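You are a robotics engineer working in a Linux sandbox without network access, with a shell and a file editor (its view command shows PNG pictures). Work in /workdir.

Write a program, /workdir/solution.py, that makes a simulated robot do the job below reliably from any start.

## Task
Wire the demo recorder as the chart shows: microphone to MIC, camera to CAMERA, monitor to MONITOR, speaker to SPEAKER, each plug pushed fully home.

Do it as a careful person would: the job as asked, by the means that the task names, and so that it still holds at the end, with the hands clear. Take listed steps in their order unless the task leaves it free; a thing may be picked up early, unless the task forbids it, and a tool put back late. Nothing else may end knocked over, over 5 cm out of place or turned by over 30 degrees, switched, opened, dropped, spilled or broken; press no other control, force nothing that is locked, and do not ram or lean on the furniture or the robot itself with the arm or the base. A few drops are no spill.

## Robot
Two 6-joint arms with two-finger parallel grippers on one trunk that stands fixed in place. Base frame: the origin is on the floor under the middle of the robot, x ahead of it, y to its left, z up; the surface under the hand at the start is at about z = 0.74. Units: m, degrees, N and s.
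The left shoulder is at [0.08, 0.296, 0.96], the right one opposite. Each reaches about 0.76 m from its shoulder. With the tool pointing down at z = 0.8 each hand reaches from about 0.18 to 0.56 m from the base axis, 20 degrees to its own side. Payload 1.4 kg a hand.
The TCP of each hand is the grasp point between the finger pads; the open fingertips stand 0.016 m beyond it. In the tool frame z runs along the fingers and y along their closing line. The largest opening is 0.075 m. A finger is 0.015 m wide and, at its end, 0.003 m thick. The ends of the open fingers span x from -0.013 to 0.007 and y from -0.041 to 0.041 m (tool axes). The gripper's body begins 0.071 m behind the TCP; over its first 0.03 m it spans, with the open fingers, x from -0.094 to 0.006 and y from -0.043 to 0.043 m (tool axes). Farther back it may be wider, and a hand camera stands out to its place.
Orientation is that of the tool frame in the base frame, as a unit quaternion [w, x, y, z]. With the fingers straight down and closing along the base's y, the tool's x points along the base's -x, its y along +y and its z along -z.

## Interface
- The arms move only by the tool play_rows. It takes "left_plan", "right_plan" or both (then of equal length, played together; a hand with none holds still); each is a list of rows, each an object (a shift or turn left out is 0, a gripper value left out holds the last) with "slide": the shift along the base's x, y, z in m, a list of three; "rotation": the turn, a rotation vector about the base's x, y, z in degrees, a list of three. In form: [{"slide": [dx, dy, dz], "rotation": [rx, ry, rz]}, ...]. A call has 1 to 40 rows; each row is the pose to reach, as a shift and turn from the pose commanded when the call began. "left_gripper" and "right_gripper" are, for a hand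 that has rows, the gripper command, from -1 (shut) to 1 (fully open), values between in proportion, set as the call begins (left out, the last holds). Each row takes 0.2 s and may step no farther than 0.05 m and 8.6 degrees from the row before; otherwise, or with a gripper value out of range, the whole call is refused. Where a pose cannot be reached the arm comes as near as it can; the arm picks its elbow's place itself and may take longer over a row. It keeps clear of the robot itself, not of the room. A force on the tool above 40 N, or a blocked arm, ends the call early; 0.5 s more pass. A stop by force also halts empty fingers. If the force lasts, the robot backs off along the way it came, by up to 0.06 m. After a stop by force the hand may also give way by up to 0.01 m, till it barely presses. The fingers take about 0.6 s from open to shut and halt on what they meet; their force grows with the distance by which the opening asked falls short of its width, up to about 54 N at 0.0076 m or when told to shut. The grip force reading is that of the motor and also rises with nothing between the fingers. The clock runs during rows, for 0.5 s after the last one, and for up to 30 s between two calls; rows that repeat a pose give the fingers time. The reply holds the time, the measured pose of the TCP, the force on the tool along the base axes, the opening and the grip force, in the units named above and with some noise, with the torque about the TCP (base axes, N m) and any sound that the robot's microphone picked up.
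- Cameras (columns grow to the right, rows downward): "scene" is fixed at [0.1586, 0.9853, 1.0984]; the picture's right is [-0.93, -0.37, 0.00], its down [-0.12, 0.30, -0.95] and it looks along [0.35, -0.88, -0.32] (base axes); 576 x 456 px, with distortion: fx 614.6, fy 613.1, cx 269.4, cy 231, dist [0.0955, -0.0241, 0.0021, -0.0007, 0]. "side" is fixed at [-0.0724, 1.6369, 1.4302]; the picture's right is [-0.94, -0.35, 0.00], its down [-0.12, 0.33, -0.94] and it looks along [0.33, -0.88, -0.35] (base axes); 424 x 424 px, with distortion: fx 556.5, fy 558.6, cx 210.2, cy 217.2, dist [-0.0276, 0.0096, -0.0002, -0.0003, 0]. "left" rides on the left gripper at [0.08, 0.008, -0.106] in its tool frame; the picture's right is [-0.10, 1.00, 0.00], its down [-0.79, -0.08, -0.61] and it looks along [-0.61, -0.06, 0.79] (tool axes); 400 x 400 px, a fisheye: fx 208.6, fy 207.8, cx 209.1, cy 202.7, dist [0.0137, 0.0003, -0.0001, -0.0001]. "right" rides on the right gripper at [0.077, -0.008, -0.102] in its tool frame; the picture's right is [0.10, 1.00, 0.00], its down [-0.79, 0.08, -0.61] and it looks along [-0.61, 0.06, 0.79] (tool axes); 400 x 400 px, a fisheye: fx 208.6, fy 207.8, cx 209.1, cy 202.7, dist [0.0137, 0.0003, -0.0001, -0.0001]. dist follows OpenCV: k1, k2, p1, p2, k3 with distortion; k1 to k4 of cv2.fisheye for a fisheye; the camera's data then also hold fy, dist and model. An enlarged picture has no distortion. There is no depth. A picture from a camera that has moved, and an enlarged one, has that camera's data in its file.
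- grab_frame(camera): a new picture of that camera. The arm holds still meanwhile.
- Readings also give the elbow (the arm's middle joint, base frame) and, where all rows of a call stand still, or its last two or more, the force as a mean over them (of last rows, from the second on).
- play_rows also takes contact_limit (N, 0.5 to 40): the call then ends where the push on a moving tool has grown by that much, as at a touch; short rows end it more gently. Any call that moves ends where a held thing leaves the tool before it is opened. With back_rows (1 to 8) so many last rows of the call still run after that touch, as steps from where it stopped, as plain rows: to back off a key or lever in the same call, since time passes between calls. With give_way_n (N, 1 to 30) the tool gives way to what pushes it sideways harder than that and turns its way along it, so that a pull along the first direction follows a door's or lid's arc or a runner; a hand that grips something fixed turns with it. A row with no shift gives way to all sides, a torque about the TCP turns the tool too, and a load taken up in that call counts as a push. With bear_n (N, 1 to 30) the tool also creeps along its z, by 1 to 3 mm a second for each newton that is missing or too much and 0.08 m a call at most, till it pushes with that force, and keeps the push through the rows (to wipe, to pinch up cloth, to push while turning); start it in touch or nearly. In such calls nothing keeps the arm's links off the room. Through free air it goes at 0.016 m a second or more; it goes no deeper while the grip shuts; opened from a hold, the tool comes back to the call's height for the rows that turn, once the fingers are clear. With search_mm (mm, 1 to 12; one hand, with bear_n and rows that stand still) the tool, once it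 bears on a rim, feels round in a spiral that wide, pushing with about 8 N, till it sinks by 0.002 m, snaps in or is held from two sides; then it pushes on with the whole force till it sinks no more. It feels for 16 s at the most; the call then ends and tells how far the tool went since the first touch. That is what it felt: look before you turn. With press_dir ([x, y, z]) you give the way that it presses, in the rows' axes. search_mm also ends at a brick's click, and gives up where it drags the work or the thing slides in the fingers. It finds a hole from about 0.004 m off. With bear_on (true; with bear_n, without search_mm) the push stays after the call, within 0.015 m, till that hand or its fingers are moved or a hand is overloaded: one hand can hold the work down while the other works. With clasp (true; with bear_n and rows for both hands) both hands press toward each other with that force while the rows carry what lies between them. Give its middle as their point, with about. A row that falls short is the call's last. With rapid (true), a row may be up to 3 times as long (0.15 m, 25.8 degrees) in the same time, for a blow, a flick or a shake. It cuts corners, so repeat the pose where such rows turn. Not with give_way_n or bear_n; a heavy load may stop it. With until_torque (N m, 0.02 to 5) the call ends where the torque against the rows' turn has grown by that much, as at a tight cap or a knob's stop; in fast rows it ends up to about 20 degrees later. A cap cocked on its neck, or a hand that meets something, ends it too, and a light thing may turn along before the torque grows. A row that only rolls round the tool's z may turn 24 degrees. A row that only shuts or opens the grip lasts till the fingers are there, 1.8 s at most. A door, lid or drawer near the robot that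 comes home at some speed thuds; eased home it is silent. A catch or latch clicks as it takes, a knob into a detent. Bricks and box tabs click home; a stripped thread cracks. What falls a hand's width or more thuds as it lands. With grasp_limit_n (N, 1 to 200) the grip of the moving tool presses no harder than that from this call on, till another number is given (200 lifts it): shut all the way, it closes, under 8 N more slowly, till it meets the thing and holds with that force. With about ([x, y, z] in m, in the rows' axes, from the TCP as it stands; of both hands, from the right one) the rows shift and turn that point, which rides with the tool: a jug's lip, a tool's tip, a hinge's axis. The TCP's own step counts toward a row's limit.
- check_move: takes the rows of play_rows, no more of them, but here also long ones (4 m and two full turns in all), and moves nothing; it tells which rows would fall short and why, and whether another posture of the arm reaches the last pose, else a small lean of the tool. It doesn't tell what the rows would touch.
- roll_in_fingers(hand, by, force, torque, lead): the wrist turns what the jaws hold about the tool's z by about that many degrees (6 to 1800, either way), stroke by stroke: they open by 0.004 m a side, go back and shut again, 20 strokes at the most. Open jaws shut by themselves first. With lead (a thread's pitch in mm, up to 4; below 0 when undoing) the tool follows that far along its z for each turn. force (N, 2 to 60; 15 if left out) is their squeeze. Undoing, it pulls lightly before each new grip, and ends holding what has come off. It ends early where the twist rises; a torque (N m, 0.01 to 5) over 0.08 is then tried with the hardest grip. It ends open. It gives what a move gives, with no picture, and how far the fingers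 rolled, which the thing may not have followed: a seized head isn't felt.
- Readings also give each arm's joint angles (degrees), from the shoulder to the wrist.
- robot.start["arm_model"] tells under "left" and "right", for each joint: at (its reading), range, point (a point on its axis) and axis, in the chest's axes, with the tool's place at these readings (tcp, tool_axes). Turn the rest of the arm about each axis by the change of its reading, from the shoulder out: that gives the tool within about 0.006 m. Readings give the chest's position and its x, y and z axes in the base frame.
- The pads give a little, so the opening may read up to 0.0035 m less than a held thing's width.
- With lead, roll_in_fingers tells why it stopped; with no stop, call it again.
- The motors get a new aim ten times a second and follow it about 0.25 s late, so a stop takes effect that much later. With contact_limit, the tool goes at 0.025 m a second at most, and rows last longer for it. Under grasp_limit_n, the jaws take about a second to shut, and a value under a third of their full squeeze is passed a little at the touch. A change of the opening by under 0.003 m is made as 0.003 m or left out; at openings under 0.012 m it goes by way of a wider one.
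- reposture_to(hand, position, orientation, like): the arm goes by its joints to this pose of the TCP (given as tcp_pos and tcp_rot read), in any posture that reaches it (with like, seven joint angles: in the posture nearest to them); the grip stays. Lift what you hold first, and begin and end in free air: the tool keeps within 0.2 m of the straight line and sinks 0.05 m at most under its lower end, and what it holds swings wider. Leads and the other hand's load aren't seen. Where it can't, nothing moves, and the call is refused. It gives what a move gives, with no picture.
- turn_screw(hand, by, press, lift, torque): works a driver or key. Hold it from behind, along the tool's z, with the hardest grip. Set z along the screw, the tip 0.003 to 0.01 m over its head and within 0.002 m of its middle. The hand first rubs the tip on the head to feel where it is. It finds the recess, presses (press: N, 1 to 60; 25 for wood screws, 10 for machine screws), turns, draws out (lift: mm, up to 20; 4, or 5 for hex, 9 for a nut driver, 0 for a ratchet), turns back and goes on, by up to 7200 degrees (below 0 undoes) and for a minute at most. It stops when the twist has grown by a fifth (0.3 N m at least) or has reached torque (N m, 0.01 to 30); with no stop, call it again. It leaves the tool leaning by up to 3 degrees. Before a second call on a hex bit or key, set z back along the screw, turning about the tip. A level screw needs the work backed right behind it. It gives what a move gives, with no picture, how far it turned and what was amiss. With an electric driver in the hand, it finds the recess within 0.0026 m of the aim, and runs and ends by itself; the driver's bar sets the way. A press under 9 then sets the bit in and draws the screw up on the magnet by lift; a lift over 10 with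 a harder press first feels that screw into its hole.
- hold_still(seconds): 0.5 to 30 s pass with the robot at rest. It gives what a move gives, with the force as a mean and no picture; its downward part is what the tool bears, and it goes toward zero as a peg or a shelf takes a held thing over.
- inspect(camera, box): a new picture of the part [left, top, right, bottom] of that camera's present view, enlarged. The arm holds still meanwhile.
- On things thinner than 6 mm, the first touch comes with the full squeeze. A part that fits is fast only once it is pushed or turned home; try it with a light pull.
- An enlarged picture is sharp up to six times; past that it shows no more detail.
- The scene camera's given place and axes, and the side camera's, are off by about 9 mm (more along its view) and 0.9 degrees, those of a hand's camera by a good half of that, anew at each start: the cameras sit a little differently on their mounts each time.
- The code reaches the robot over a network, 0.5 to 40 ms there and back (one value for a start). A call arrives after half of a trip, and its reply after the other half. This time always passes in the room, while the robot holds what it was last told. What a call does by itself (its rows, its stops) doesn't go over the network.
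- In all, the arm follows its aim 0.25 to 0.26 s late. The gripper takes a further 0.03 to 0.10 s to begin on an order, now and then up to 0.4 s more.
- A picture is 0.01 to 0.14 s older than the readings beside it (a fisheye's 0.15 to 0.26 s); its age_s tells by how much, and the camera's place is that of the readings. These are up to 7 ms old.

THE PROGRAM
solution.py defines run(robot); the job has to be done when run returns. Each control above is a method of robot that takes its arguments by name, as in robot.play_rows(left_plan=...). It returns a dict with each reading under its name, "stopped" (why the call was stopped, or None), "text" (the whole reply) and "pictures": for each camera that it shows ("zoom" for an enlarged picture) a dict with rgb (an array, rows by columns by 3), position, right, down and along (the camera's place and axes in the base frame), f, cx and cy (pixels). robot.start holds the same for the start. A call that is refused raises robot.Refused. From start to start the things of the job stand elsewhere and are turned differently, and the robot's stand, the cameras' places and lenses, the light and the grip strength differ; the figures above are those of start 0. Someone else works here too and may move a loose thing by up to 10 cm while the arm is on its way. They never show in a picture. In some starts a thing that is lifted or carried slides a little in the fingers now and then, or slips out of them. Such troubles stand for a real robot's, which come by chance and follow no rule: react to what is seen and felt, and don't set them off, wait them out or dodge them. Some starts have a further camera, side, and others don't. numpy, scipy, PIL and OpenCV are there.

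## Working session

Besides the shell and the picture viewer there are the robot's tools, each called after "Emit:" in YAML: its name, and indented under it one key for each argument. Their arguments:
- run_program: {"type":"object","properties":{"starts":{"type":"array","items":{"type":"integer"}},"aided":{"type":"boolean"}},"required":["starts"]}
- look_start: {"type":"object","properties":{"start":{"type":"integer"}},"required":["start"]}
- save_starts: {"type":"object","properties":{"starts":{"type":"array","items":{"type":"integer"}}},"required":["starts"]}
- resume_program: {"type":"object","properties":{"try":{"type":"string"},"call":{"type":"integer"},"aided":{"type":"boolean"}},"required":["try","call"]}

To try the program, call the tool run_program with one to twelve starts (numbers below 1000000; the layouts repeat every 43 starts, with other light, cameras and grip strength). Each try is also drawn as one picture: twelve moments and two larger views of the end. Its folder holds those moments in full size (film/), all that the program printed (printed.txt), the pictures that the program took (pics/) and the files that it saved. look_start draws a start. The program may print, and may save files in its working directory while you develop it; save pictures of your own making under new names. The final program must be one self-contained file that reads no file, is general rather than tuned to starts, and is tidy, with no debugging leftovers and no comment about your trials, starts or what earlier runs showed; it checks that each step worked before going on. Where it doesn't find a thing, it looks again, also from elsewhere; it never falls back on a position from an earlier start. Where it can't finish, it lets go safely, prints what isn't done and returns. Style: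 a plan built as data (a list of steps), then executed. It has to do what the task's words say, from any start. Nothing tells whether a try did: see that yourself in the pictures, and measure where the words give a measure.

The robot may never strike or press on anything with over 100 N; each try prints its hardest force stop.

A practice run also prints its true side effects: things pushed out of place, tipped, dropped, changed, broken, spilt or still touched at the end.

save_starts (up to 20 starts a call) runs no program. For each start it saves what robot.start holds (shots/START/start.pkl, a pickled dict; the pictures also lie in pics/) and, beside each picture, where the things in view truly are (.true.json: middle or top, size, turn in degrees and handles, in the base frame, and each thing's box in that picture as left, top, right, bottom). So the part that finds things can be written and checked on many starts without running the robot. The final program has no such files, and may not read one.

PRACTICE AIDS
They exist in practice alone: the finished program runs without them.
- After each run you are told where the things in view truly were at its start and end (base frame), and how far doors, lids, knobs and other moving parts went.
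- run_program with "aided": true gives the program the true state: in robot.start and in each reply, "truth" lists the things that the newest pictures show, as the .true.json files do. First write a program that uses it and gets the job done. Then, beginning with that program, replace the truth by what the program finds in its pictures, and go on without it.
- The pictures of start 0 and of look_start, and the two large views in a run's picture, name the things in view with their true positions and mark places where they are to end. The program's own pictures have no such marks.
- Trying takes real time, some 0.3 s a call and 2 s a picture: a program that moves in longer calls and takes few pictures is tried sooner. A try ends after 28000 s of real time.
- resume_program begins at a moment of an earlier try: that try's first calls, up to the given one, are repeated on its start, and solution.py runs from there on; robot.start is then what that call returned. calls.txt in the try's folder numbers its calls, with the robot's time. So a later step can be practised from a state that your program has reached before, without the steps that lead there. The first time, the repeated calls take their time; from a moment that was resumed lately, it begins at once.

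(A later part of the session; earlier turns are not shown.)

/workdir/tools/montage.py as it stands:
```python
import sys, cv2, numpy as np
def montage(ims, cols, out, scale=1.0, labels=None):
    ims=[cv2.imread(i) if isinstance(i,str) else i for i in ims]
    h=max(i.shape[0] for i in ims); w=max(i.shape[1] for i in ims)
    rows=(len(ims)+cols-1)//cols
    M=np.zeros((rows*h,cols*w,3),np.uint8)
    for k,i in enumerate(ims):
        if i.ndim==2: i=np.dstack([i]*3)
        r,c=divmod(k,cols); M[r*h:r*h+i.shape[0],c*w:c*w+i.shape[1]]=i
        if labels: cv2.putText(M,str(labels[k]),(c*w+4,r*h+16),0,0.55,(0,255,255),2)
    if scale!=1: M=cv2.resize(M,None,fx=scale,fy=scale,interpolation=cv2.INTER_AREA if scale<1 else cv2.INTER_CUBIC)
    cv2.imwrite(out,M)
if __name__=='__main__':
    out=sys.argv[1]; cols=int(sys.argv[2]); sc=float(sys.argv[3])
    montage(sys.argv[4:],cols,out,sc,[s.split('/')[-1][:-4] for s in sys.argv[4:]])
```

```bash
cd /workdir; grep -v "^\[" runs/009_start0/printed.txt | sed 's/\] \[.*\] \[/] [/' | awk 'NR<=30 || (NR>=45 && NR<=62)' | cut -c1-80; grep "^\[" runs/009_start0/printed.txt
```

```text
left 0.25 [-0.19 -0.52 -0.51  0.56 -0.59 -0.31] [0.8, 1.1, 2.7]
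left 0.50 [ 0.03 -0.39 -0.34  0.56 -0.48 -0.21] [0.2, 1.0, 2.6]
left 0.75 [ 0.26 -0.33  0.4   0.5  -0.1   0.1 ] [0.8, 1.4, 1.9]
left 1.00 [ 0.62 -0.08  0.47  0.64  0.14  0.33] [0.9, 0.5, 2.2]
left 1.25 [0.63 0.33 0.55 0.68 0.21 0.37] [1.6, 0.9, 2.1]
left 1.50 [0.92 0.72 0.74 0.77 0.66 0.85] [0.1, 1.7, 1.4]
left 1.75 [0.89 0.81 1.29 0.75 0.68 0.88] [0.1, 1.6, 2.1]
left 2.00 [1.13 1.14 1.66 0.99 0.78 0.95] [-0.8, 1.2, 1.4]
left 2.25 [1.63 1.3  1.62 1.45 1.38 1.26] [1.4, 1.9, 1.4]
left 2.50 [1.82 1.51 2.02 1.54 1.49 1.62] [0.4, 0.8, 1.7]
left 2.50 [1.81 1.49 2.08 1.5  1.49 1.61] [0.4, 2.0, 0.9]
left 2.50 [1.82 1.49 2.11 1.47 1.49 1.62] [0.7, 0.5, 1.6]
left 2.25 [1.8  1.65 2.21 1.46 1.51 1.62] [-1.5, 1.2, 2.1]
left 2.00 [1.71 1.64 2.2  1.48 1.5  1.64] [-1.1, 1.2, 1.5]
left 1.75 [1.57 1.6  2.22 1.36 1.48 1.5 ] [-0.9, 0.6, -0.7]
left 1.50 [1.53 1.65 2.12 1.45 1.59 1.56] [-2.2, 0.2, 0.2]
left 1.25 [1.46 1.61 2.09 1.42 1.31 1.3 ] [-0.9, -1.7, -0.7]
left 1.00 [1.33 1.61 1.89 1.29 1.15 1.29] [-2.4, -1.3, -1.0]
left 0.75 [0.97 1.56 1.84 1.24 0.77 0.88] [-0.6, -0.6, -3.3]
left 0.50 [0.89 1.59 1.42 1.12 0.67 0.77] [-0.9, -0.5, -2.0]
left 0.25 [0.3  1.2  1.39 0.94 0.09 0.13] [-0.8, -1.3, -2.4]
left 0.00 [0.22 1.03 1.3  0.56 0.02 0.01] [-0.8, 0.2, -2.7]
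left -0.25 [0.24 0.94 0.92 0.17 0.12 0.16] [-0.6, -1.5, -2.5]
left -0.50 [-0.19  0.73  0.39 -0.04 -0.52 -0.32] [-0.6, -1.6, -3.6]
left -0.75 [-0.23  0.18  0.37 -0.33 -0.48 -0.32] [-0.6, -1.1, -2.1]
left -1.00 [-0.48 -0.08  0.15 -0.61 -0.79 -0.79] [-0.6, -0.7, -2.3]
left -1.25 [-0.66 -0.38 -0.16 -0.63 -0.9  -0.89] [-0.2, -1.6, -3.1]
left -1.50 [-0.99 -0.53 -0.35 -0.87 -1.14 -1.2 ] [-0.7, -1.4, -3.7]
left -1.75 [-1.17 -0.86 -0.39 -1.31 -1.35 -1.39] [-0.9, -1.2, -2.7]
left -2.00 [-1.58 -1.04 -0.85 -1.44 -1.81 -1.72] [-0.9, -1.0, -2.4]
right 0.25 [-0.68 -0.14  0.02  1.73 -1.26 -0.28] [-3.4, -3.2, 1.2]
right 0.50 [-0.46  0.08  0.01  1.76 -1.15 -0.04] [-1.4, -2.6, 0.8]
right 0.75 [-0.24  0.13  0.08  1.72 -1.05  0.28] [-0.6, -1.7, 1.2]
right 1.00 [ 0.08  0.54  0.06  1.76 -0.61  0.58] [-0.2, -1.1, 1.5]
right 1.25 [ 0.47  0.89  0.09  1.69 -0.35  0.84] [0.2, -1.7, 1.8]
right 1.50 [ 0.63  0.84  0.33  1.63 -0.18  1.11] [1.8, -0.5, 1.2]
right 1.75 [1.06 1.11 0.34 1.84 0.31 1.63] [0.9, -0.3, 1.5]
right 2.00 [1.1  1.18 0.78 1.85 0.4  1.74] [-0.1, -1.3, 1.4]
right 2.25 [1.27 1.42 0.96 2.22 0.66 1.98] [0.2, -0.4, 2.2]
right 2.50 [1.63 1.75 1.22 2.55 1.07 2.43] [-0.1, -0.3, 1.5]
right 2.50 [1.57 1.93 1.17 2.97 1.05 2.34] [-1.2, -1.7, 2.1]
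right 2.50 [1.58 1.94 1.2  2.94 1.05 2.35] [0.7, -1.4, 2.4]
right 2.25 [1.56 1.94 1.19 2.93 1.05 2.32] [-0.2, -1.0, 1.5]
right 2.00 [1.52 1.94 1.16 2.95 1.04 2.29] [0.3, -0.4, 1.1]
right 1.75 [1.42 1.9  1.22 2.83 0.91 2.19] [-0.5, -1.3, 0.1]
right 1.50 [1.34 1.85 1.28 2.73 0.97 2.21] [-1.6, -1.3, -1.2]
right 1.25 [1.3  1.91 1.15 2.86 1.06 2.28] [-3.8, -1.2, -1.0]
right 1.00 [1.22 1.86 1.18 2.61 0.9  2.06] [0.0, 1.1, -0.9]
[ 0.52 -0.09  0.79 -0.06  0.13  0.32]
[ 0.31  0.32 -0.22  1.14 -0.28  0.68]
```

```bash
cd /workdir; mkdir -p src; cat > src/a_geometry.py <<'E'
"""Wires the demo recorder: four leads, eight plugs, each pushed home by the nearer arm.

All planning is done in the row frame: its origin lies on the bench under the middle of the recorder's
panel, x points into the devices, y to the left and z up. Lengths are in metres, headings in degrees.
Each arm learns where it truly is in that frame from the lettering on the panels.
"""
import functools
from collections import namedtuple

import cv2
import numpy as np
from PIL import Image, ImageDraw, ImageFont
from scipy.spatial.transform import Rotation

BENCH_HEIGHT = 0.74
SOCKET_HEIGHT = 0.037
ROW_ENDS = (-0.298, 0.293)
BENCH = ((-0.2, 0.5), (-0.6, 0.6))
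DEG = np.pi / 180


class Trouble(Exception):
    """A step did not work out."""


# ---------------------------------------------------------------- geometry

def pose(position=(0, 0, 0), turn=(0, 0, 0)):
    """Rigid transform from a position and a rotation vector or matrix."""
    result = np.eye(4)
    turn = np.asarray(turn, float)
    result[:3, :3] = turn if turn.ndim == 2 else cv2.Rodrigues(turn)[0]
    result[:3, 3] = position
    return result


def inverse(frame):
    return pose(-frame[:3, 3] @ frame[:3, :3], frame[:3, :3].T)


def apply(frame, points):
    return np.asarray(points) @ frame[:3, :3].T + frame[:3, 3]


def gap(goal, now):
    """Shift and rotation vector that lead from one pose to another, in their common axes."""
    return np.r_[goal[:3, 3] - now[:3, 3], Rotation.from_matrix(goal[:3, :3] @ now[:3, :3].T).as_rotvec()]


def blend(start, end, share):
    step = gap(end, start) * share
    return pose(start[:3, 3] + step[:3], pose(turn=step[3:])[:3, :3] @ start[:3, :3])


def level(x, y, z, heading):
    return pose((x, y, z), (0, 0, heading * DEG))


def heading_of(frame):
    return np.arctan2(frame[1, 0], frame[0, 0]) / DEG


def wrap(degrees):
    return (degrees + 180) % 360 - 180


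def unit(vectors):
    return vectors / np.linalg.norm(vectors, axis=-1, keepdims=True)


def corners(xs, ys, zs):
    return np.array([(x, y, z) for x in xs for y in ys for z in zs], float)


def fit(residual, prior, covariance, start=None, outlier=3.0, rounds=8):
    """Robust Gauss-Newton fit of whitened residuals under a Gaussian prior: estimate and its covariance."""
    root = np.linalg.cholesky(covariance)
    now = np.zeros(len(prior)) if start is None else np.linalg.solve(root, start - prior)
    for turn in range(rounds):
        error = residual(prior + root @ now)
        slope = np.array([residual(prior + root @ now + 1e-3 * column) - error for column in root.T]).T / 1e-3
        weight = 1 / (1 + (error / max(outlier, 2.5 * np.median(np.abs(error)))) ** 2)
        normal = slope.T @ (weight[:, None] * slope) + np.eye(len(prior))
        step = np.linalg.solve(normal, slope.T @ (weight * error) + now)
        now -= step
        if step @ normal @ step < 0.02:
            break
    return prior + root @ now, root @ np.linalg.inv(normal) @ root.T


class View:
    """A picture with its lens; `read` is the camera's pose as reported, `frame` the best known one."""

    def __init__(self, picture):
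        self.rgb = np.asarray(picture["rgb"], np.float32)
        left, _, right = np.linalg.svd(np.array([picture["right"], picture["down"], picture["along"]], float).T)
        self.read = self.frame = pose(picture["position"], left @ right)
        self.focal = np.array([picture["f"], picture.get("fy", picture["f"])])
        self.centre = np.array([picture["cx"], picture["cy"]])
        self.size = np.array(self.rgb.shape[1::-1])
        self.model = picture.get("model")
        self.dist = picture.get("dist")

    def local(self, points):
        return (np.asarray(points) - self.frame[:3, 3]) @ self.frame[:3, :3]

    def pixels(self, local):
        k = self.dist
        if self.model == "fisheye":
            radius = np.hypot(local[..., 0], local[..., 1]) + 1e-12
            angle = np.arctan2(radius, local[..., 2])
            bent = angle * np.polyval([k[3], k[2], k[1], k[0], 1], np.minimum(angle, 1.6) ** 2)
            flat = local[..., :2] * (bent / radius)[..., None]
        else:
            flat = local[..., :2] / np.maximum(local[..., 2:], 1e-4)
            if self.model:
                flat = flat * np.polyval([k[4], k[1], k[0], 1], np.minimum((flat ** 2).sum(-1), 1))[..., None]
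        return flat * self.focal + self.centre

    def project(self, points):
        return self.pixels(self.local(points))

    def sees(self, points, margin=3):
        pixels = self.project(points)
        inside = ((pixels > margin) & (pixels < self.size - 1 - margin)).all(-1)
        if self.model == "fisheye":
            inside &= np.linalg.norm(pixels - self.size / 2, axis=-1) < 0.52 * self.size[0]
        return inside

    def sample(self, points, image=None):
        pixels = np.float32(self.project(points))
        return cv2.remap(self.rgb if image is None else image, pixels[..., 0], pixels[..., 1], cv2.INTER_LINEAR)

    def cover(self, solids):
        """Mask of the pixels that these convex solids (arrays of corner points) cover."""
        mask = np.zeros(self.rgb.shape[:2], np.uint8)
        for solid in solids:
            local = self.local(solid)
            if self.model != "fisheye":
                local = local[local[:, 2] > 0.005]
            if len(local) > 2:
                outline = cv2.convexHull(np.int32(np.clip(self.pixels(local), -3000, 3000) * 8))
                cv2.fillConvexPoly(mask, outline, 1, shift=3)
        return mask > 0


class Chain:
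    """Kinematics of one arm as its motors see it; joint angles in radians."""

    def __init__(self, model, chest):
        self.used = [k for k, axis in enumerate(model["axis"]) if np.any(axis)]
        self.rest = np.array(model["at"])[self.used] * DEG
        self.limits = np.array(model["range"])[self.used] * DEG
        self.points = apply(chest, model["point"])[self.used]
        self.axes = unit(np.array(model["axis"])[self.used]) @ chest[:3, :3].T
        left, _, right = np.linalg.svd(np.array(model["tool_axes"]).T)
        self.tool = chest @ pose(model["tcp"], left @ right)

    def forward(self, joints):
        """Pose of the tool, and a point on each joint's axis with its direction."""
        frame, points, axes = np.eye(4), [], []
        for point, axis, angle in zip(self.points, self.axes, joints - self.rest):
            points.append(frame[:3, :3] @ point + frame[:3, 3])
            axes.append(frame[:3, :3] @ axis)
            turn = cv2.Rodrigues(axis * angle)[0]
            frame = frame @ pose(point - turn @ point, turn)
        return frame @ self.tool, np.array(points), np.array(axes)

    def solve(self, goal, joints):
        """Joint angles nearest to the goal, and by how much (m) they miss it."""
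        for _ in range(40):
            tool, points, axes = self.forward(joints)
            error = gap(goal, tool) * [1, 1, 1, 0.2, 0.2, 0.2]
            if np.linalg.norm(error) < 2e-5:
                break
            slope = np.vstack([np.cross(axes, tool[:3, 3] - points).T, 0.2 * axes.T])
            step = np.linalg.solve(slope.T @ slope + (2e-5 + error @ error) * np.eye(6), slope.T @ error)
            moved = np.clip(joints + step / max(1, np.abs(step).max() / 0.4), *self.limits.T)
            if np.abs(moved - joints).max() < 2e-5:
                break
            joints = moved
        return joints, np.linalg.norm(error)

    def load(self, joints):
        """Rough torque of gravity on each joint."""
        tool, points, axes = self.forward(joints)
        masses = ((1, points[1:3].mean(0), 1.2), (2, points[2:4].mean(0), 1.0), (3, points[4], 0.4),
                  (4, points[5], 0.35), (5, apply(tool, (-0.035, 0, -0.1)), 0.7))
        torque = np.zeros(6)
        for last, place, mass in masses:
            torque[:last + 1] += 9.81 * mass * np.cross(place - points, axes)[:last + 1, 2]
        return torque
E
cat > src/b_panels.py <<'E'


# ---------------------------------------------------------------- the devices and their panels

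# Letter metrics in thousandths of an em: advance, left and right edge of the ink.
GLYPHS = dict(A=(722, 25, 699), C=(722, 41, 692), D=(722, 67, 680), E=(667, 67, 628), H=(722, 67, 655),
              I=(278, 67, 211), K=(722, 67, 714), M=(833, 67, 766), N=(722, 67, 655), O=(778, 41, 736),
              P=(667, 67, 633), R=(722, 67, 703), S=(667, 29, 627), T=(611, 11, 599), U=(722, 60, 661))
# Lettering, in mm: text, y and z of its middle, em size.
WORDS = (("OUT", 255, 55, 11.8), ("MICROPHONE", 254.9, 11, 8.7), ("OUT", 166, 55, 11.8), ("CAMERA", 166, 11, 12.3),
         ("MIC", 84, 55, 11.7), ("CAMERA", 28.1, 55, 10.65), ("MONITOR", -27.9, 55, 9.93),
         ("SPEAKER", -83.8, 55, 9.66), ("RECORDER", 0.15, 11, 10.48), ("IN", -165.7, 55, 12),
         ("MONITOR", -165.7, 11, 12.24), ("IN", -259.6, 55, 12), ("SPEAKER", -259.5, 11, 12.27))
# Sockets, in mm: y of the middle, width and height (equal for a round one).
SOCKETS = {"microphone": (255, 7.4, 7.4), "camera": (166, 15.2, 5.6), "MIC": (84, 7.4, 7.4),
           "CAMERA": (28, 15.2, 5.6), "MONITOR": (-28, 15.2, 5.6), "SPEAKER": (-84, 4.5, 4.5),
           "monitor": (-166, 15.2, 5.6), "speaker": (-260, 4.5, 4.5)}
INK_STEP, INK_LEFT, INK_TOP = 0.0002, 0.32, 0.07

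Sighting = namedtuple("Sighting", "point ray spread")


def draw_panels():
    """The ink on the panels as one picture, and the landmarks in it (y, z, width, height)."""
    font, marks = ImageFont.load_default(200), []
    ink = np.zeros((700, 6400), np.float32)
    for text, y, z, em in WORDS:
        y = begin = y + sum(GLYPHS[letter][0] for letter in text) * em / 2000
        top, bottom = round(700 - 10 * z - 3.45 * em), round(700 - 10 * z + 3.45 * em)
        for letter in text:
            glyph = Image.new("L", (300, 300))
            ImageDraw.Draw(glyph).text((30, 10), letter, 255, font, stroke_width=6)
            advance, first, last = np.array(GLYPHS[letter]) * em / 1000
            left, right = round(3200 - 10 * (y - first)), round(3200 - 10 * (y - last))
            ink[top:bottom, left:right] = cv2.resize(np.float32(glyph.crop(glyph.getbbox())) / 255,
                                                     (right - left, bottom - top), interpolation=cv2.INTER_AREA)
            y -= advance
        cuts = np.linspace(begin + 1.2, y - 1.2, max(1, round((begin - y) / 22)) + 1)
        marks += [((a + b) / 2, z, a - b, 0.69 * em + 3.4) for a, b in zip(cuts, cuts[1:])]
    up, across = np.ogrid[69.95:0:-0.1, 319.95:-320:-0.1]
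    up = up - SOCKET_HEIGHT * 1000
    for y, width, height in SOCKETS.values():
        ink[np.hypot(across - y, up) < width / 2 if width == height
            else (abs(across - y) < width / 2) & (abs(up) < height / 2)] = 1
        marks.append((y, SOCKET_HEIGHT * 1000, width + 8, height + 8))
    return cv2.resize(ink, None, fx=0.5, fy=0.5, interpolation=cv2.INTER_AREA), np.array(marks) / 1000


INK, MARKS = draw_panels()


@functools.lru_cache(None)
def mark_picture(index, step, blur_y, blur_z):
    y, z, width, height = MARKS[index]
    column, row = (INK_LEFT - y) / INK_STEP - 0.5, (INK_TOP - z) / INK_STEP - 0.5
    first = int(column) - 150
    soft = cv2.GaussianBlur(INK[:, first:first + 300], (0, 0), sigmaX=blur_y, sigmaY=blur_z)
    wide, high = int(width / 2 / step), int(height / 2 / step)
    rows, columns = np.mgrid[-high:high + 1, -wide:wide + 1] * step / INK_STEP
    return -cv2.remap(soft, np.float32(columns + column - first), np.float32(rows + row), cv2.INTER_LINEAR)


def match_marks(view, radius, hidden):
    """For each landmark in view: its place, the pixel's size there, and a map of how well it fits nearby."""
    grey = view.rgb.mean(2)
    for index, (y, z, _, _) in enumerate(MARKS):
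        point = np.array([0, y, z])
        if view.frame[0, 3] > -0.02 or not view.sees(point, 6):
            continue
        pixels = view.project(point + [[0, 0, 0], [0, 0.001, 0], [0, 0, 0.001]])
        grain = 0.001 / np.linalg.norm(pixels[1:] - pixels[0], axis=1)
        if grain.max() > 0.0035 or hidden[int(pixels[0, 1]), int(pixels[0, 0])]:
            continue
        step = INK_STEP if grain.min() < 0.0004 and radius < 0.005 else 0.0005
        wanted = mark_picture(index, step, *np.maximum(1, np.round(0.8 * grain / INK_STEP)))
        high, wide = np.array(wanted.shape) // 2 + int(radius / step)
        down, right = np.mgrid[-high:high + 1, -wide:wide + 1] * step
        seen = view.sample(point - np.dstack([0 * down, right, down]), grey)
        yield point, grain.min(), step, cv2.matchTemplate(seen, wanted, cv2.TM_CCOEFF_NORMED)


def best_shift(scores, step):
    """Height and place (as a shift on the panel) of a score map's peak; no height if it lies on the rim."""
    row, column = np.unravel_index(scores.argmax(), scores.shape)
    middle = len(scores) // 2
    if max(abs(row - middle), abs(column - middle)) == middle:
        return 0, np.zeros(3)
    fine = [(a - c) / (2 * (a - 2 * b + c) - 1e-9)
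            for a, b, c in (scores[row, column - 1:column + 2], scores[row - 1:row + 2, column])]
    return scores[row, column], -step * np.array([0, column - middle + fine[0], row - middle + fine[1]])


def sight_marks(view, radius, hidden):
    found = []
    for point, grain, step, scores in match_marks(view, radius, hidden):
        score, shift = best_shift(scores, step)
        if score > 0.74:
            local = view.local(point + shift)
            found.append(Sighting(point, unit(local), np.hypot(0.00012, 0.17 * grain) / np.linalg.norm(local)))
    return found


def common_shift(view, radius, hidden):
    """The shift on the panel that most landmarks agree on, with the strength of that agreement."""
    votes = np.zeros((2 * int(radius / 0.0005) + 1,) * 2, np.float32)
    for point, _, step, scores in match_marks(view, radius, hidden):
        aside = abs(point[1] - view.frame[1, 3])
        slack = 2 * int((0.001 + 0.05 * aside) / step) + 1
        votes += cv2.dilate(np.clip(scores - 0.45, 0, 1) ** 2, np.ones((slack, slack))) / (1 + (aside / 0.15) ** 2)
    return best_shift(cv2.GaussianBlur(votes, (0, 0), 1.5), 0.0005)


def sighting_errors(camera, sightings):
    points, rays, spreads = (np.array(part) for part in zip(*sightings))
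    return (unit(apply(inverse(camera), points)) - rays) / spreads[:, None]


def guess_rows(views):
    """Likely poses of the row frame in the base frame, best first, from the recorder's blue top and red key."""
    step, half = 0.005, 36
    x, y = np.mgrid[-0.3:1.0:step, -0.95:0.95:step]
    plane = np.dstack([x, y, np.full_like(x, BENCH_HEIGHT + 0.066)])
    layers = []
    for view in views:
        red, green, blue = np.log(cv2.GaussianBlur(view.rgb, (0, 0), 0.8) + 12).transpose(2, 0, 1)
        shown = view.sees(plane)
        layers.append([shown * view.sample(plane, np.float32(np.clip(tint, 0, 1)))
                       for tint in ((blue - red - 0.15) / 0.25, (red - np.maximum(green, blue) - 0.45) / 0.3)])
    offsets = np.dstack(np.mgrid[-half:half + 1, -half:half + 1] * step)
    guesses = []
    for heading in range(-75, 76, 3):
        ahead, aside = (offsets @ level(0, 0, 0, heading)[:2, :2] - (0.055, 0)).transpose(2, 0, 1)
        top = (abs(ahead) < 0.055) & (abs(aside) < 0.115)
        rim = (abs(ahead) < 0.085) & (abs(aside) < 0.15) & ~top
        key = np.uint8((abs(ahead) < 0.015) & (abs(aside + 0.06) < 0.015))
        shape = np.float32(top / top.sum() - rim / rim.sum())
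        score = sum(cv2.dilate(np.float32(np.maximum(0, cv2.filter2D(np.float32(blue), -1, shape))
                                          * (1 + cv2.dilate(np.float32(red), key))), np.ones((3, 3)))
                    for blue, red in layers)
        score = cv2.GaussianBlur(score, (0, 0), 1.5)
        facing = x * np.cos(heading * DEG) + y * np.sin(heading * DEG)
        score *= (facing > 0.28) & (facing < 0.7)
        best = np.unravel_index(score.argmax(), score.shape)
        guesses.append((score[best], x[best], y[best], heading))
    rows = []
    for score, *place, heading in sorted(guesses, reverse=True):
        row = level(*place, BENCH_HEIGHT, heading)
        if score > 0.15 and all(np.linalg.norm(gap(row, other) * [1, 1, 1, 0, 0, 0.2]) > 0.04 for other in rows):
            rows.append(row)
    return rows[:4]
E
cat > tools/build.sh <<'E'
#!/bin/bash
# build.sh [extra files]: concatenate src parts (+ extras) into solution.py and dev/lib.py
cd /workdir; cat src/[a-y]_*.py > dev/lib.py; cat dev/lib.py "$@" > solution.py; python3 -c "import ast;ast.parse(open('solution.py').read())"
E
chmod +x tools/build.sh; tools/build.sh; cat > dev/t_row.py <<'E'
import sys; sys.path.insert(0,'dev'); sys.path.insert(0,'tools')
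from lib import *
import pickle,os,time
from montage import montage
ims=[];lab=[];ROWS={}
for s in sorted(map(int,os.listdir('shots'))):
    d=pickle.load(open(f'shots/{s}/start.pkl','rb')); V={k:View(p) for k,p in d['pictures'].items()}
    t=time.time(); R=guess_rows([V[k] for k in ('left','right','scene')]); ROWS[s]=R[0]
    print(s,'(%.3f %.3f %.0f)'%(*R[0][:2,3],heading_of(R[0])),end='; ')
    v=V['scene']; X,Y=np.mgrid[0.2:-0.06:-0.002,0.33:-0.33:-0.002]
    im=np.uint8(v.sample(apply(R[0],np.dstack([X,Y,0*X+0.066])))[...,::-1]).copy()
    cv2.rectangle(im,(107,45),(222,100),(0,255,255),1); ims.append(im); lab.append(s)
print(time.time()-t); montage(ims,6,'out/m1.png',0.8,lab); pickle.dump(ROWS,open('out/rows.pkl','wb'))
E
python3 dev/t_row.py
```

```text
0 (0.425 0.030 0); 1 (0.440 0.000 6); 2 (0.450 0.035 0); 3 (0.450 0.005 -3); 4 (0.435 0.115 -3); 5 (0.455 -0.065 0); 6 (0.460 -0.040 3); 7 (0.425 0.035 -6); 8 (0.505 0.030 3); 9 (0.445 -0.065 -3); 10 (0.350 0.330 45); 11 (0.490 0.025 3); 12 (0.455 0.030 3); 13 (0.765 -0.065 24); 14 (0.440 0.075 3); 15 (0.395 0.750 9); 16 (0.490 0.025 0); 17 (0.520 0.125 0); 18 (0.435 0.030 3); 19 (0.450 -0.010 3); 20 (0.440 -0.020 3); 21 (0.450 0.045 3); 22 (0.740 0.125 -12); 23 (0.505 -0.050 3); 24 (0.830 0.040 39); 25 (0.510 0.055 3); 26 (0.435 0.035 0); 27 (0.490 0.010 6); 28 (0.450 -0.025 3); 29 (0.790 0.185 -54); 30 (0.765 0.065 -60); 31 (0.445 0.080 0); 32 (0.775 -0.040 -54); 33 (0.440 0.030 3); 34 (0.480 0.045 0); 35 (0.740 0.210 -15); 36 (0.290 0.720 42); 37 (0.420 0.105 0); 38 (0.450 0.040 -3); 39 (0.370 0.335 45); 40 (0.460 0.115 0); 41 (0.450 0.045 -3); 42 (0.475 -0.070 0); 43 (0.450 0.085 -3); 53 (0.345 0.325 48); 58 (0.345 0.925 0); 82 (0.375 0.355 42); 86 (0.445 0.060 3); 96 (0.390 0.375 45); 101 (0.365 0.345 45); 1000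 (0.495 0.035 6); 1001 (0.445 0.020 0); 1002 (0.450 0.040 3); 5000 (0.805 0.190 -45); 77777 (0.440 0.015 0); 0.9222261905670166/workdir/dev/lib.py:334: RuntimeWarning: invalid value encountered in multiply
  score *= (facing > 0.28) & (facing < 0.7)
```

View /workdir/out/m1.png

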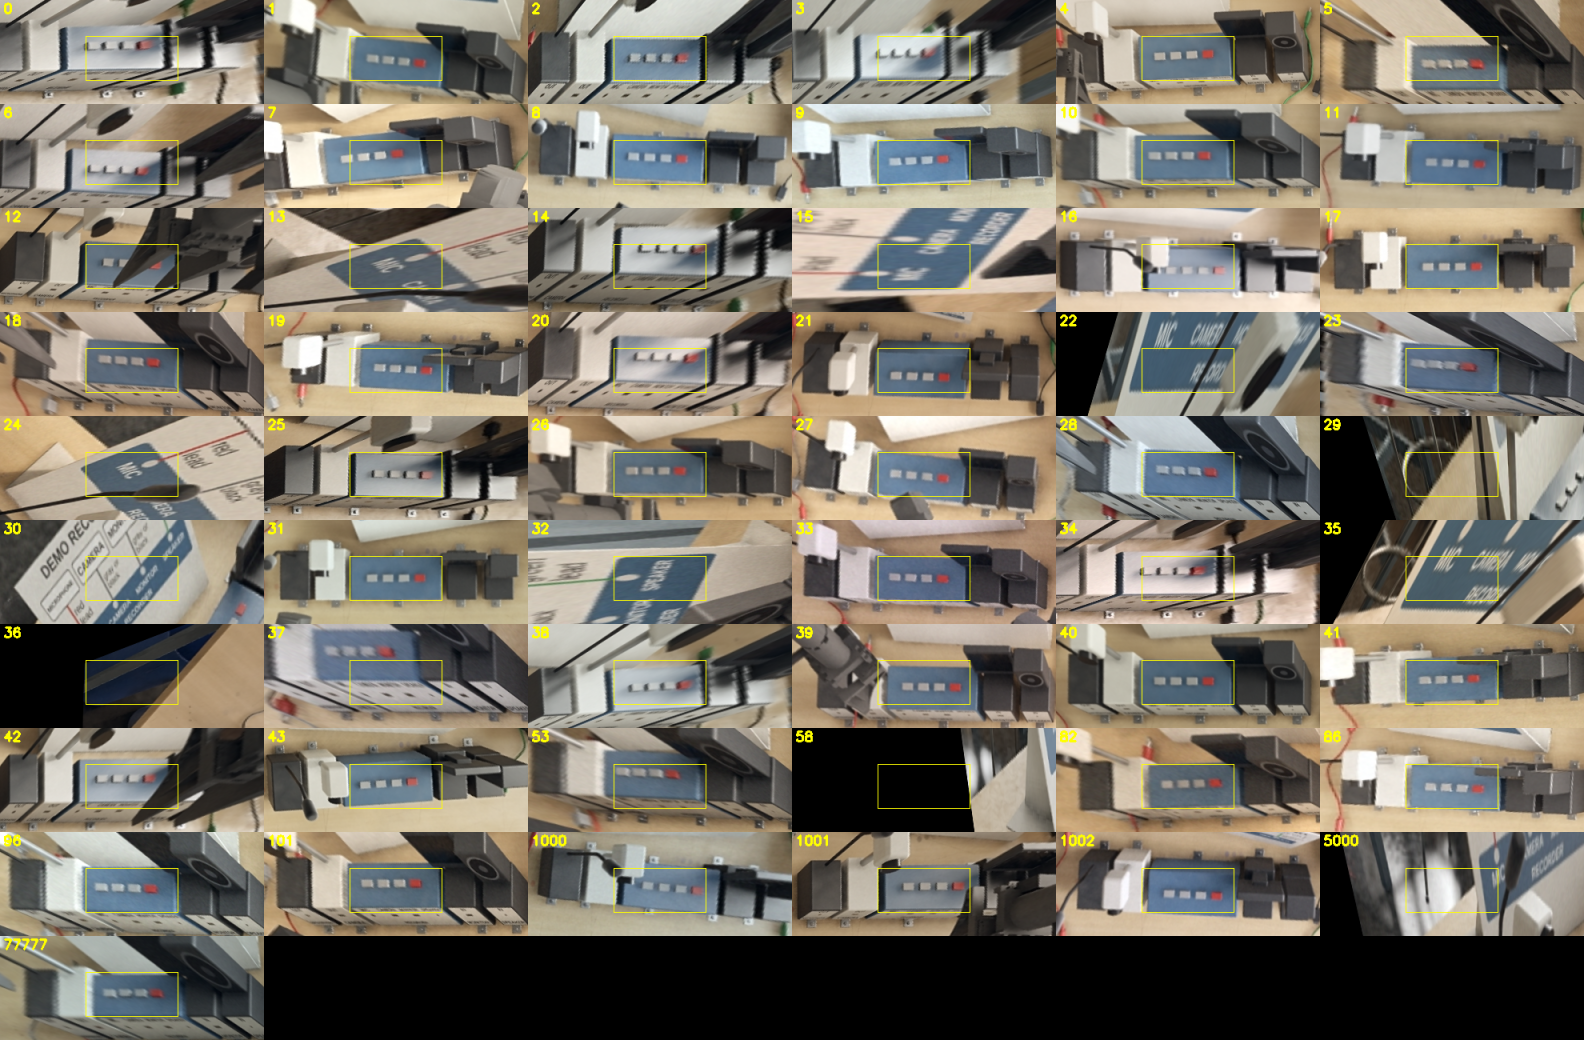

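```bash
cd /workdir; python3 - <<'E'
s=open('src/b_panels.py').read()
s=s.replace("(1 + cv2.dilate(np.float32(red), key))), np.ones((3, 3)))","(1 + cv2.dilate(np.float32(red), key).clip(0))), np.ones((3, 3)))")
s=s.replace("score *= (facing > 0.28) & (facing < 0.7)","score *= (facing > 0.3) & (np.hypot(x, y) < 0.62)")
s=s.replace("x, y = np.mgrid[-0.3:1.0:step, -0.95:0.95:step]","x, y = np.mgrid[-0.15:0.85:step, -0.8:0.8:step]")
open('src/b_panels.py','w').write(s)
E
cat > src/c_arm.py <<'E'


# ---------------------------------------------------------------- an arm, its camera and its calibration

FULL_OPENING = 0.075
TILT = 28
# The grip frame sits where the fingertips hold a plug, x along the plug; the tool leans forward over it.
TOOL_IN_GRIP = pose(turn=(0, -TILT * DEG, 0)) @ pose(turn=np.diag([-1.0, 1, -1])) @ pose((0.0, 0, -0.0115))
GRIP_IN_TOOL = inverse(TOOL_IN_GRIP)
FINGERTIP = np.array([0.005, 0.0015, 0.016])

# Calibration: stand (shift, turn), joint offsets, joint sag, camera mount (shift, turn), play (shift, turn).
STAND, OFFSETS, SAG, MOUNT, PLAY = (slice(k, k + 6) for k in range(0, 30, 6))
CALIBRATION_MEAN = np.r_[np.zeros(12), np.array([0, 0.04, 0.04, 0.6, 0.3, 0]) * DEG, np.zeros(12)]
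CALIBRATION_SPREAD = np.r_[0.03, 0.03, 0.008, np.array([1.0, 1.2, 4]) * DEG,
                           np.array([0.1, 1.5, 1.5, 2.5, 2.5, 2.5]) * DEG,
                           np.array([0.01, 0.08, 0.08, 0.4, 0.7, 0.01]) * DEG,
                           0.005, 0.005, 0.01, np.full(3, 0.55 * DEG),
                           np.full(3, 0.0008), np.full(3, 0.25 * DEG)]


def grip_pose(x, y, z, heading, pitch=0):
    """A pose of the grip frame; a positive pitch lifts its nose."""
    return level(x, y, z, heading) @ pose(turn=(0, -pitch * DEG, 0))


def hand_solids(opening, margin):
    """Convex solids, in the tool frame, that enclose the fingers and the gripper's body."""
    inner = opening / 2 - margin
    sections = ((0.016 + margin, -0.008, 0.006, 0.004), (-0.02, -0.034, 0.007, 0.014),
                (-0.055, -0.06, 0.008, 0.036), (-0.075, -0.075, 0.008, 0.036))
    rings = [corners((front - margin, back + margin), (inner, inner + thickness + 2 * margin), (z,))
             for z, front, back, thickness in sections]
    fingers = [np.vstack(pair) * (1, side, 1) for side in (1, -1) for pair in zip(rings, rings[1:])]
    slices = np.linspace(-0.06, 0.06, 5)
    return fingers + [corners((-0.094, 0.012 + margin), ys, (-0.2, -0.062 + margin)) for ys in zip(slices, slices[1:])]


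def find_fingertip(view, tool, opening, side):
    """Pixel of one fingertip in an enlarged picture that shows it against the bench, or None."""
    tip = apply(tool, (FINGERTIP + (0, opening / 2, 0)) * (1, side, 1))
    outward = unit(view.project(tip + 0.01 * tool[:3, 2]) - view.project(tip))
    image = cv2.GaussianBlur(view.rgb, (0, 0), 1.2)
    reach = np.dstack(np.meshgrid(*map(np.arange, view.size))) @ outward
    shade = image[..., 0] / np.median(image[reach < np.percentile(reach, 97), 0][-1:].tolist()
                                      + image[reach > np.percentile(reach, 70), 0].tolist())
    dark = cv2.morphologyEx(np.uint8(shade < 0.62), cv2.MORPH_OPEN, np.ones((3, 3)))
    count, labels = cv2.connectedComponents(dark)
    sizes = np.bincount(labels[reach < np.percentile(reach, 25)], minlength=count)[1:]
    if not sizes.size or not 0.03 < (labels == 1 + sizes.argmax()).mean() < 0.6:
        return None
    finger = labels == 1 + sizes.argmax()
    millimetre = view.focal[0] * 0.001 / view.local(tip)[2]
    end = reach[finger].max()
    nose = np.argwhere(finger & (reach > end - 1.5 * millimetre))[:, ::-1]
    if nose.min() < 3 or nose.max() > view.size[0] - 4 or np.ptp(nose[:, 0]) > 7 * millimetre:
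        return None
    middle = nose.mean(0)
    return middle + outward * (end - middle @ outward)


class Arm:
    """One arm: where it truly is in the row frame, how to get it somewhere, and what its camera sees."""

    def __init__(self, robot, readings, name):
        self.robot, self.readings, self.name = robot, readings, name
        self.side = 1 if name == "left" else -1
        self.chain = Chain(readings["arm_model"][name],
                           pose(readings["chest position"], np.array(readings["chest axes"]).T))
        self.row = np.eye(4)
        self.state, self.covariance = CALIBRATION_MEAN.copy(), np.diag(CALIBRATION_SPREAD ** 2)
        self.camera = inverse(self.tool_read) @ View(readings["pictures"][name]).read
        self.friction = np.array([0.4, 0.8, 0.9, 0.7, 0.7, 0.6]) * DEG
        self.lead = np.zeros(6)

    # -- readings

    def reading(self, what):
        return np.array(self.readings[f"{self.name}_{what}"], float)

    @property
    def opening(self):
        return float(self.reading("width"))

    @property
    def tool_read(self):
        return pose(self.reading("tcp_pos"), Rotation.from_quat(np.roll(self.reading("tcp_rot"), -1)).as_matrix())

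    @property
    def joints(self):
        return self.chain.solve(self.tool_read, self.reading("joint angles")[self.chain.used] * DEG)[0]

    @property
    def grip(self):
        """True pose of the grip frame."""
        return self.model(self.joints)(self.state) @ GRIP_IN_TOOL

    # -- calibration

    def model(self, joints):
        """The true pose of the tool at these joint readings, as a function of the calibration."""
        load, shoulder = self.chain.load(joints), pose(self.chain.points[0])
        before, after = inverse(self.row) @ shoulder, inverse(shoulder)

        def tool(state):
            bent = self.chain.forward(joints + state[OFFSETS] + state[SAG] * load)[0]
            return before @ pose(*state[STAND].reshape(2, 3)) @ after @ bent @ pose(*state[PLAY].reshape(2, 3))
        return tool

    def mount(self, state):
        """Pose of the camera in the tool frame."""
        return self.camera @ pose(*state[MOUNT].reshape(2, 3))

    def camera_model(self, view):
        joints = self.chain.solve(view.read @ inverse(self.camera), self.joints)[0]
        tool = self.model(joints)
        return lambda state: tool(state) @ self.mount(state)

    def forget_play(self, before):
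        """After a move the play in the joints has settled anew, the more so the longer the move was."""
        step = gap(self.tool_read, before)
        keep = np.ones(len(self.state))
        keep[PLAY] = 0.93 * np.exp(-np.linalg.norm(step[:3]) / 0.15 - np.linalg.norm(step[3:]) / 0.7)
        self.state = self.state * keep
        self.covariance = self.covariance * np.outer(keep, keep) + np.diag((1 - keep ** 2) * CALIBRATION_SPREAD ** 2)

    def register(self, views, search=0.005, least=4):
        """Refines the calibration on the lettering in pictures taken from one place; True if enough was seen."""
        camera, state = self.camera_model(views[0]), self.state.copy()
        for view in views:
            view.frame = camera(state)
        hidden = [self.hidden(view, 0.0) for view in views]
        if search > 0.008:
            state[:3] -= self.row[:3, :3] @ common_shift(views[0], search, hidden[0])[1]
        for radius in (0.007, 0.007, 0.004) if search > 0.008 else (search,):
            for view in views:
                view.frame = camera(state)
            found = [one for view, mask in zip(views, hidden) for one in sight_marks(view, radius, mask)]
            if len(found) < least:
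                break
            state, covariance = fit(lambda trial: sighting_errors(camera(trial), found).ravel(),
                                    self.state, self.covariance, state)
        agreed = (np.linalg.norm(sighting_errors(camera(state), found), axis=1) < 3).sum() if found else 0
        good = agreed >= max(least, 0.6 * len(found))
        if good:
            self.state, self.covariance = state, covariance
        for view in views:
            view.frame = camera(self.state)
        return good

    def calibrate_fingertips(self):
        """Refines the camera's mount on the two open fingertips; True if both were seen where they can be."""
        found = []
        for side in (1, -1):
            tip = (FINGERTIP + (0, self.opening / 2, 0)) * (1, side, 1)
            view = self.zoom(apply(self.grip @ TOOL_IN_GRIP, tip), 0.024)
            pixel = find_fingertip(view, view.frame @ inverse(self.mount(self.state)), self.opening, side)
            if pixel is None:
                return False
            found.append(Sighting(tip, unit(np.r_[(pixel - view.centre) / view.focal, 1]), 0.002))
        state, covariance = fit(lambda trial: sighting_errors(self.mount(trial), found).ravel(),
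                                self.state, self.covariance, outlier=100)
        change = (state - self.state)[MOUNT]
        if change @ np.linalg.solve(self.covariance[MOUNT, MOUNT], change) > 30:
            return False
        self.state, self.covariance = state, covariance
        return True

    # -- pictures

    def placed(self, picture):
        view = View(picture)
        view.frame = self.camera_model(view)(self.state)
        return view

    def look(self):
        return self.placed(self.robot.grab_frame(camera=self.name)["pictures"][self.name])

    def zoom(self, point, radius):
        """An enlarged picture of a ball about a point."""
        lens = View(self.readings["pictures"][self.name])
        lens.frame = self.grip @ TOOL_IN_GRIP @ self.mount(self.state)
        half = np.clip(lens.focal[0] * radius / np.linalg.norm(lens.local(point)), 24, 120)
        x, y = np.clip(lens.project(point), half + 1, lens.size - half - 1)
        box = [int(round(edge)) for edge in (x - half, y - half, x + half, y + half)]
        return self.placed(self.robot.inspect(camera=self.name, box=box)["pictures"]["zoom"])

    def hidden(self, view, margin):
        """Mask of the pixels that the hand itself covers in its own picture."""
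        tool = view.frame @ inverse(self.mount(self.state))
        return view.cover(apply(tool, solid) for solid in hand_solids(self.opening, margin))

    # -- motion

    def joints_for(self, grip, near=None):
        """Joint readings at which the grip truly has this pose, and by how much (m) they miss it."""
        joints = self.joints if near is None else near
        for _ in range(2):
            error = inverse(self.model(joints)(self.state) @ inverse(self.chain.forward(joints)[0]))
            joints, miss = self.chain.solve(error @ grip @ TOOL_IN_GRIP, joints)
        return joints, miss

    def command(self, call, **arguments):
        before = self.tool_read
        reply = call(**arguments)
        self.readings.update({key: value for key, value in reply.items() if key != "pictures"})
        self.forget_play(before)
        return reply

    def play(self, rows, opening=None, **options):
        if opening is not None:
            options[f"{self.name}_gripper"] = float(np.clip(2 * opening / FULL_OPENING - 1, -1, 1))
        plan = [{"slide": row[:3].tolist(), "rotation": (row[3:] / DEG).tolist()} for row in rows]
        return self.command(self.robot.play_rows, **{f"{self.name}_plan": plan}, **options)

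    def drive(self, path, rest=2, **options):
        """Follows a list of joint readings, leading each joint by its friction; why it was stopped, or None."""
        anchor = self.joints
        aim, lead, rows = anchor + self.lead, self.lead, []
        aims = [self.chain.forward(aim)[0]]
        for joints in path:
            moving = np.abs(joints - anchor) > 0.08 * DEG
            lead = np.where(moving, np.sign(joints - anchor) * self.friction, lead)
            anchor = np.where(moving, joints, anchor)
            aim = anchor + lead
            goal = self.chain.forward(aim)[0]
            step = gap(goal, aims[-1])
            parts = int(max(np.linalg.norm(step[:3]) / 0.045, np.linalg.norm(step[3:]) / (8 * DEG))) + 1
            aims += [blend(aims[-1], goal, (part + 1) / parts) for part in range(parts)]
        aims += aims[-1:] * rest
        while len(aims) > 1:
            count = next((k for k in range(2, len(aims)) if k > 40
                          or np.linalg.norm(gap(aims[k], aims[0])[3:]) > 150 * DEG), len(aims))
            stopped = self.play([gap(goal, aims[0]) for goal in aims[1:count]], **options)["stopped"]
            if stopped:
                self.lead = np.zeros(6)
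                return stopped
            aims = aims[count - 1:]
        left = aim - self.joints
        turned = (np.sign(lead) != np.sign(self.lead)) & (np.abs(self.lead) > 0.9 * self.friction)
        self.friction = np.where(turned, np.clip(0.75 * self.friction + 0.25 * left * np.sign(lead),
                                                 0.2 * DEG, 1.6 * DEG), self.friction)
        self.lead = np.clip(left, -self.friction, self.friction)
        self.lead = np.where(left * np.sign(lead) > 0.4 * self.friction, np.sign(lead) * self.friction, self.lead)
        return None

    def route(self, goals, stride=0.024):
        """Joint readings along straight lines through these grip poses, eased at the end."""
        grips, joints, path = [self.grip], self.joints, []
        for goal in goals:
            step = gap(goal, grips[-1])
            parts = int(max(np.linalg.norm(step[:3]), np.linalg.norm(step[3:]) * 0.27) / stride) + 1
            grips += [blend(grips[-1], goal, (part + 1) / parts) for part in range(parts)]
        if np.linalg.norm(gap(grips[-1], grips[-2])) > 0.008:
            grips[-1:] = [blend(grips[-2], grips[-1], share) for share in (0.6, 0.9, 1)]
        for grip in grips[1:]:
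            joints = self.joints_for(grip, joints)[0]
            path.append(joints)
        return path

    def go(self, *goals, stride=0.024, **options):
        return self.drive(self.route(goals, stride), **options)

    def settle(self, goal, tolerance, tries=4):
        """Nudges the joints until the grip is within the tolerance of its goal; what is left of the error."""
        for attempt in range(tries + 1):
            step = gap(goal, self.grip)
            error = max(np.linalg.norm(step[:3]), 0.05 * np.linalg.norm(step[3:]))
            if error < tolerance or attempt == tries:
                return error
            self.drive([self.joints_for(goal)[0]], rest=1)

    def set_opening(self, opening, **options):
        return self.play([np.zeros(6)] * 4, opening, **options)
E
cat > dev/harness.py <<'E'


import pickle, time, os
np.set_printoptions(suppress=True, linewidth=170, precision=2)
class Recorder:
    """records every call for offline replay"""
    def __init__(self, robot):
        self._r = robot; self.start = robot.start; self.Refused = robot.Refused; self.log = []
    def __getattr__(self, name):
        f = getattr(self._r, name)
        def call(**k):
            r = f(**k); self.log.append((name, k, r)); return r
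        return call
    def save(self):
        pickle.dump((self.start, self.log), open('log.pkl', 'wb'))
KEEP = []
def keep(tag, arm, view, **k):
    v = View.__new__(View); v.__dict__.update(view.__dict__); v.rgb = np.uint8(view.rgb)
    KEEP.append(dict(tag=tag, name=arm.name, view=v.__dict__, mount=arm.mount(arm.state), opening=arm.opening, grip=arm.grip, **k))
def show(T): return '(%.1f %.1f %.1f | %.1f %.1f %.1f)' % (*T[:3, 3] * 1000, *Rotation.from_matrix(T[:3, :3]).as_euler('ZYX', degrees=True))
def run(robot):
    robot = Recorder(robot)
    try: experiment(robot)
    finally:
        pickle.dump(KEEP, open('keep.pkl', 'wb'))
E
cat > dev/e1.py <<'E'
def experiment(robot):
    readings=dict(robot.start); arms=[Arm(robot,readings,n) for n in('left','right')]
    row=guess_rows([View(p) for k,p in readings['pictures'].items() if k!='side'])[0]; print(show(row))
    for a in arms:
        a.row=row; s=a.side
        a.go(grip_pose(-0.12,s*0.15,0.17,0,10))
        v=a.look(); print(a.register([v],0.06,8),a.state[:6]*100); keep('survey',a,v)
        a.go(grip_pose(-0.15,s*0.2,0.06,0,-28))
        for side in (1,-1):
            tip=(FINGERTIP+(0,a.opening/2,0))*(1,side,1); keep('tip',a,a.zoom(apply(a.grip@TOOL_IN_GRIP,tip),0.024),side=side)
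        print('tips',a.calibrate_fingertips(),a.state[MOUNT]*[1000,1000,1000,57,57,57]); keep('wide',a,a.look())
        for g in (grip_pose(-0.08,s*0.05,0.12,0,5),grip_pose(-0.08,s*0.26,0.12,0,5),grip_pose(-0.12,s*0.3,0.06,-s*50),grip_pose(-0.12,s*0.1,0.06,s*50),grip_pose(-0.12,s*0.15,0.06,0)):
            a.go(g); e=gap(g,a.grip); t=a.settle(g,0.001); b=a.grip; v=a.look(); t0=time.time(); ok=a.register([v],0.03); print(ok,'go err',e*[1e3,1e3,1e3,57,57,57],'settled %.1f'%(t*1000),'corr',gap(a.grip,b)*[1e3,1e3,1e3,57,57,57],'%.2fs'%(time.time()-t0)); keep('cal',a,v)
        print(a.friction/DEG, a.state[OFFSETS]/DEG, a.state[MOUNT]*[1000,1000,1000,57,57,57])
        T=[t for t in robot.start['truth'] if 'plug' in t['name'] and t['centre'][0]<0.5 and t['centre'][1]*s>0]
        for t in T:
            p=apply(inverse(a.row@pose(-a.state[:3])),t['centre'])
            a.go(grip_pose(p[0],p[1],0.1,0,-28)); keep('over',a,a.look()); 
            a.go(grip_pose(p[0]+0.05,p[1],0.05,0,-28)); keep('plug',a,a.zoom(p,0.05),truth=t)
            a.go(grip_pose(p[0],p[1],0.1,0,-28))
        a.go(grip_pose(-0.12,s*0.3,0.14,0))
    L,R=arms
    L.go(grip_pose(-0.12,0.1,0.07,0)); L.set_opening(0.0)
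    R.go(grip_pose(-0.12,-0.1,0.13,90,15)); keep('other',R,R.look()); keep('other',R,R.zoom(L.grip[:3,3],0.03),L=L.grip); keep('other',R,R.zoom(L.grip[:3,3]+[0,0,0.04],0.08),L=L.grip)
    keep('shut',L,L.look())
E
tools/build.sh dev/harness.py dev/e1.py
```

```text
(no output)
```

Emit:
run_program:
  starts: [0]
  aided: true

```text
start 0: the program ran to its end; ended at 122 s after 94 calls; force stops 0; side effects: none; picture: runs/010_start0/film.png
truly, at the start (base frame, m): red microphone lead middle [0.521, 0.453, 0.744]; red microphone plug middle [0.376, 0.438, 0.747], turned 86.0 degrees; red microphone plug middle [0.663, 0.417, 0.747], turned -94.0 degrees; grey video lead middle [0.442, 0.537, 0.743]; grey video plug middle [0.312, 0.5, 0.746], turned 95.0 degrees; grey video plug middle [0.578, 0.524, 0.746], turned -85.0 degrees; black video lead middle [0.49, -0.385, 0.743]; black video plug middle [0.354, -0.389, 0.746], turned 102.0 degrees; black video plug middle [0.615, -0.332, 0.746], turned -78.0 degrees; green speaker lead middle [0.576, -0.308, 0.743]; green speaker plug middle [0.447, -0.268, 0.746], turned 83.0 degrees; green speaker plug middle [0.716, -0.303, 0.746], turned -97.0 degrees; wiring chart middle [0.717, 0.096, 0.873], turned -96.0 degrees
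truly, at the end (base frame, m): red microphone lead middle [0.521, 0.453, 0.744]; red microphone plug middle [0.376, 0.438, 0.747], turned 86.0 degrees; red microphone plug middle [0.663, 0.417, 0.747], turned -94.0 degrees; grey video lead middle [0.442, 0.537, 0.743]; grey video plug middle [0.312, 0.5, 0.746], turned 95.0 degrees; grey video plug middle [0.578, 0.524, 0.746], turned -85.0 degrees; black video lead middle [0.49, -0.385, 0.743]; black video plug middle [0.354, -0.389, 0.746], turned 102.0 degrees; green speaker plug middle [0.447, -0.268, 0.746], turned 83.0 degrees; green speaker plug middle [0.716, -0.303, 0.746], turned -97.0 degrees; wiring chart middle [0.717, 0.096, 0.873], turned -96.0 degrees
(425.0 30.0 740.0 | 0.0 0.0 0.0)
True [-1.78 -4.56 -0.55  0.14  0.16 -0.12]
tips True [ 1.22  1.99  8.15 -0.16  0.1   0.09]
True go err [ 0.41 -1.81  1.79 -0.13 -0.21 -0.12] settled 3.6 corr [-1.69 -1.61  1.08  0.01  0.61 -0.48] 0.20s
True go err [-2.87  0.53  0.17  0.45  0.46 -0.22] settled 2.2 corr [ 2.16 -2.31  5.63 -1.3  -0.44  0.36] 0.15s
False go err [ 2.45  2.02  0.91 -0.19 -0.4   0.28] settled 0.9 corr [ 0.  0.  0.  0. -0.  0.] 0.04s
True go err [-0.47 -1.89 -1.23  0.04 -0.22 -0.49] settled 4.3 corr [ 3.5  -2.97  1.92 -0.31 -0.45  0.16] 0.13s
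True go err [ 1.63  1.17  1.51 -0.06 -0.45  0.69] settled 0.7 corr [-0.32 -2.09 -1.86 -0.19  0.22 -0.28] 0.15s
[0.2  0.76 0.58 0.45 0.45 0.37] [-0.   -0.13 -0.22  0.88 -0.9   3.79] [ 1.76  1.11  7.93 -0.54 -0.12  0.04]
False [0. 0. 0. 0. 0. 0.]
tips True [  3.8    2.51 -17.49  -0.07   0.12   0.15]
True go err [ 1.37  0.03 -0.09 -0.31 -0.38  0.16] settled 0.5 corr [-23.52 -55.51  -2.81   0.91   0.61  -0.14] 0.28s
True go err [-0.61  0.98  2.47  0.   -0.54 -0.04] settled 1.9 corr [ 1.71  0.4   1.42  0.1  -0.52  0.26] 0.14s
True go err [ 1.65 -0.6   0.95 -0.46 -0.72  0.06] settled 0.8 corr [-0.43  0.72  0.44 -0.01 -0.6   0.17] 0.10s
True go err [-3.74  0.3  -4.28  0.22  0.35  0.21] settled 2.0 corr [ 0.73 -0.92  0.23 -0.23 -0.76 -0.16] 0.13s
True go err [ 3.64 -0.36  3.41  0.42 -0.3  -0.44] settled 0.8 corr [-1.85  2.57 -0.57 -0.16  0.31  0.29] 0.13s
[0.39 0.77 0.57 0.71 0.79 0.63] [ 0.   -0.43  0.34 -0.5  -1.61  0.56] [  3.67   2.93 -16.9    0.1    0.2    0.07]
```

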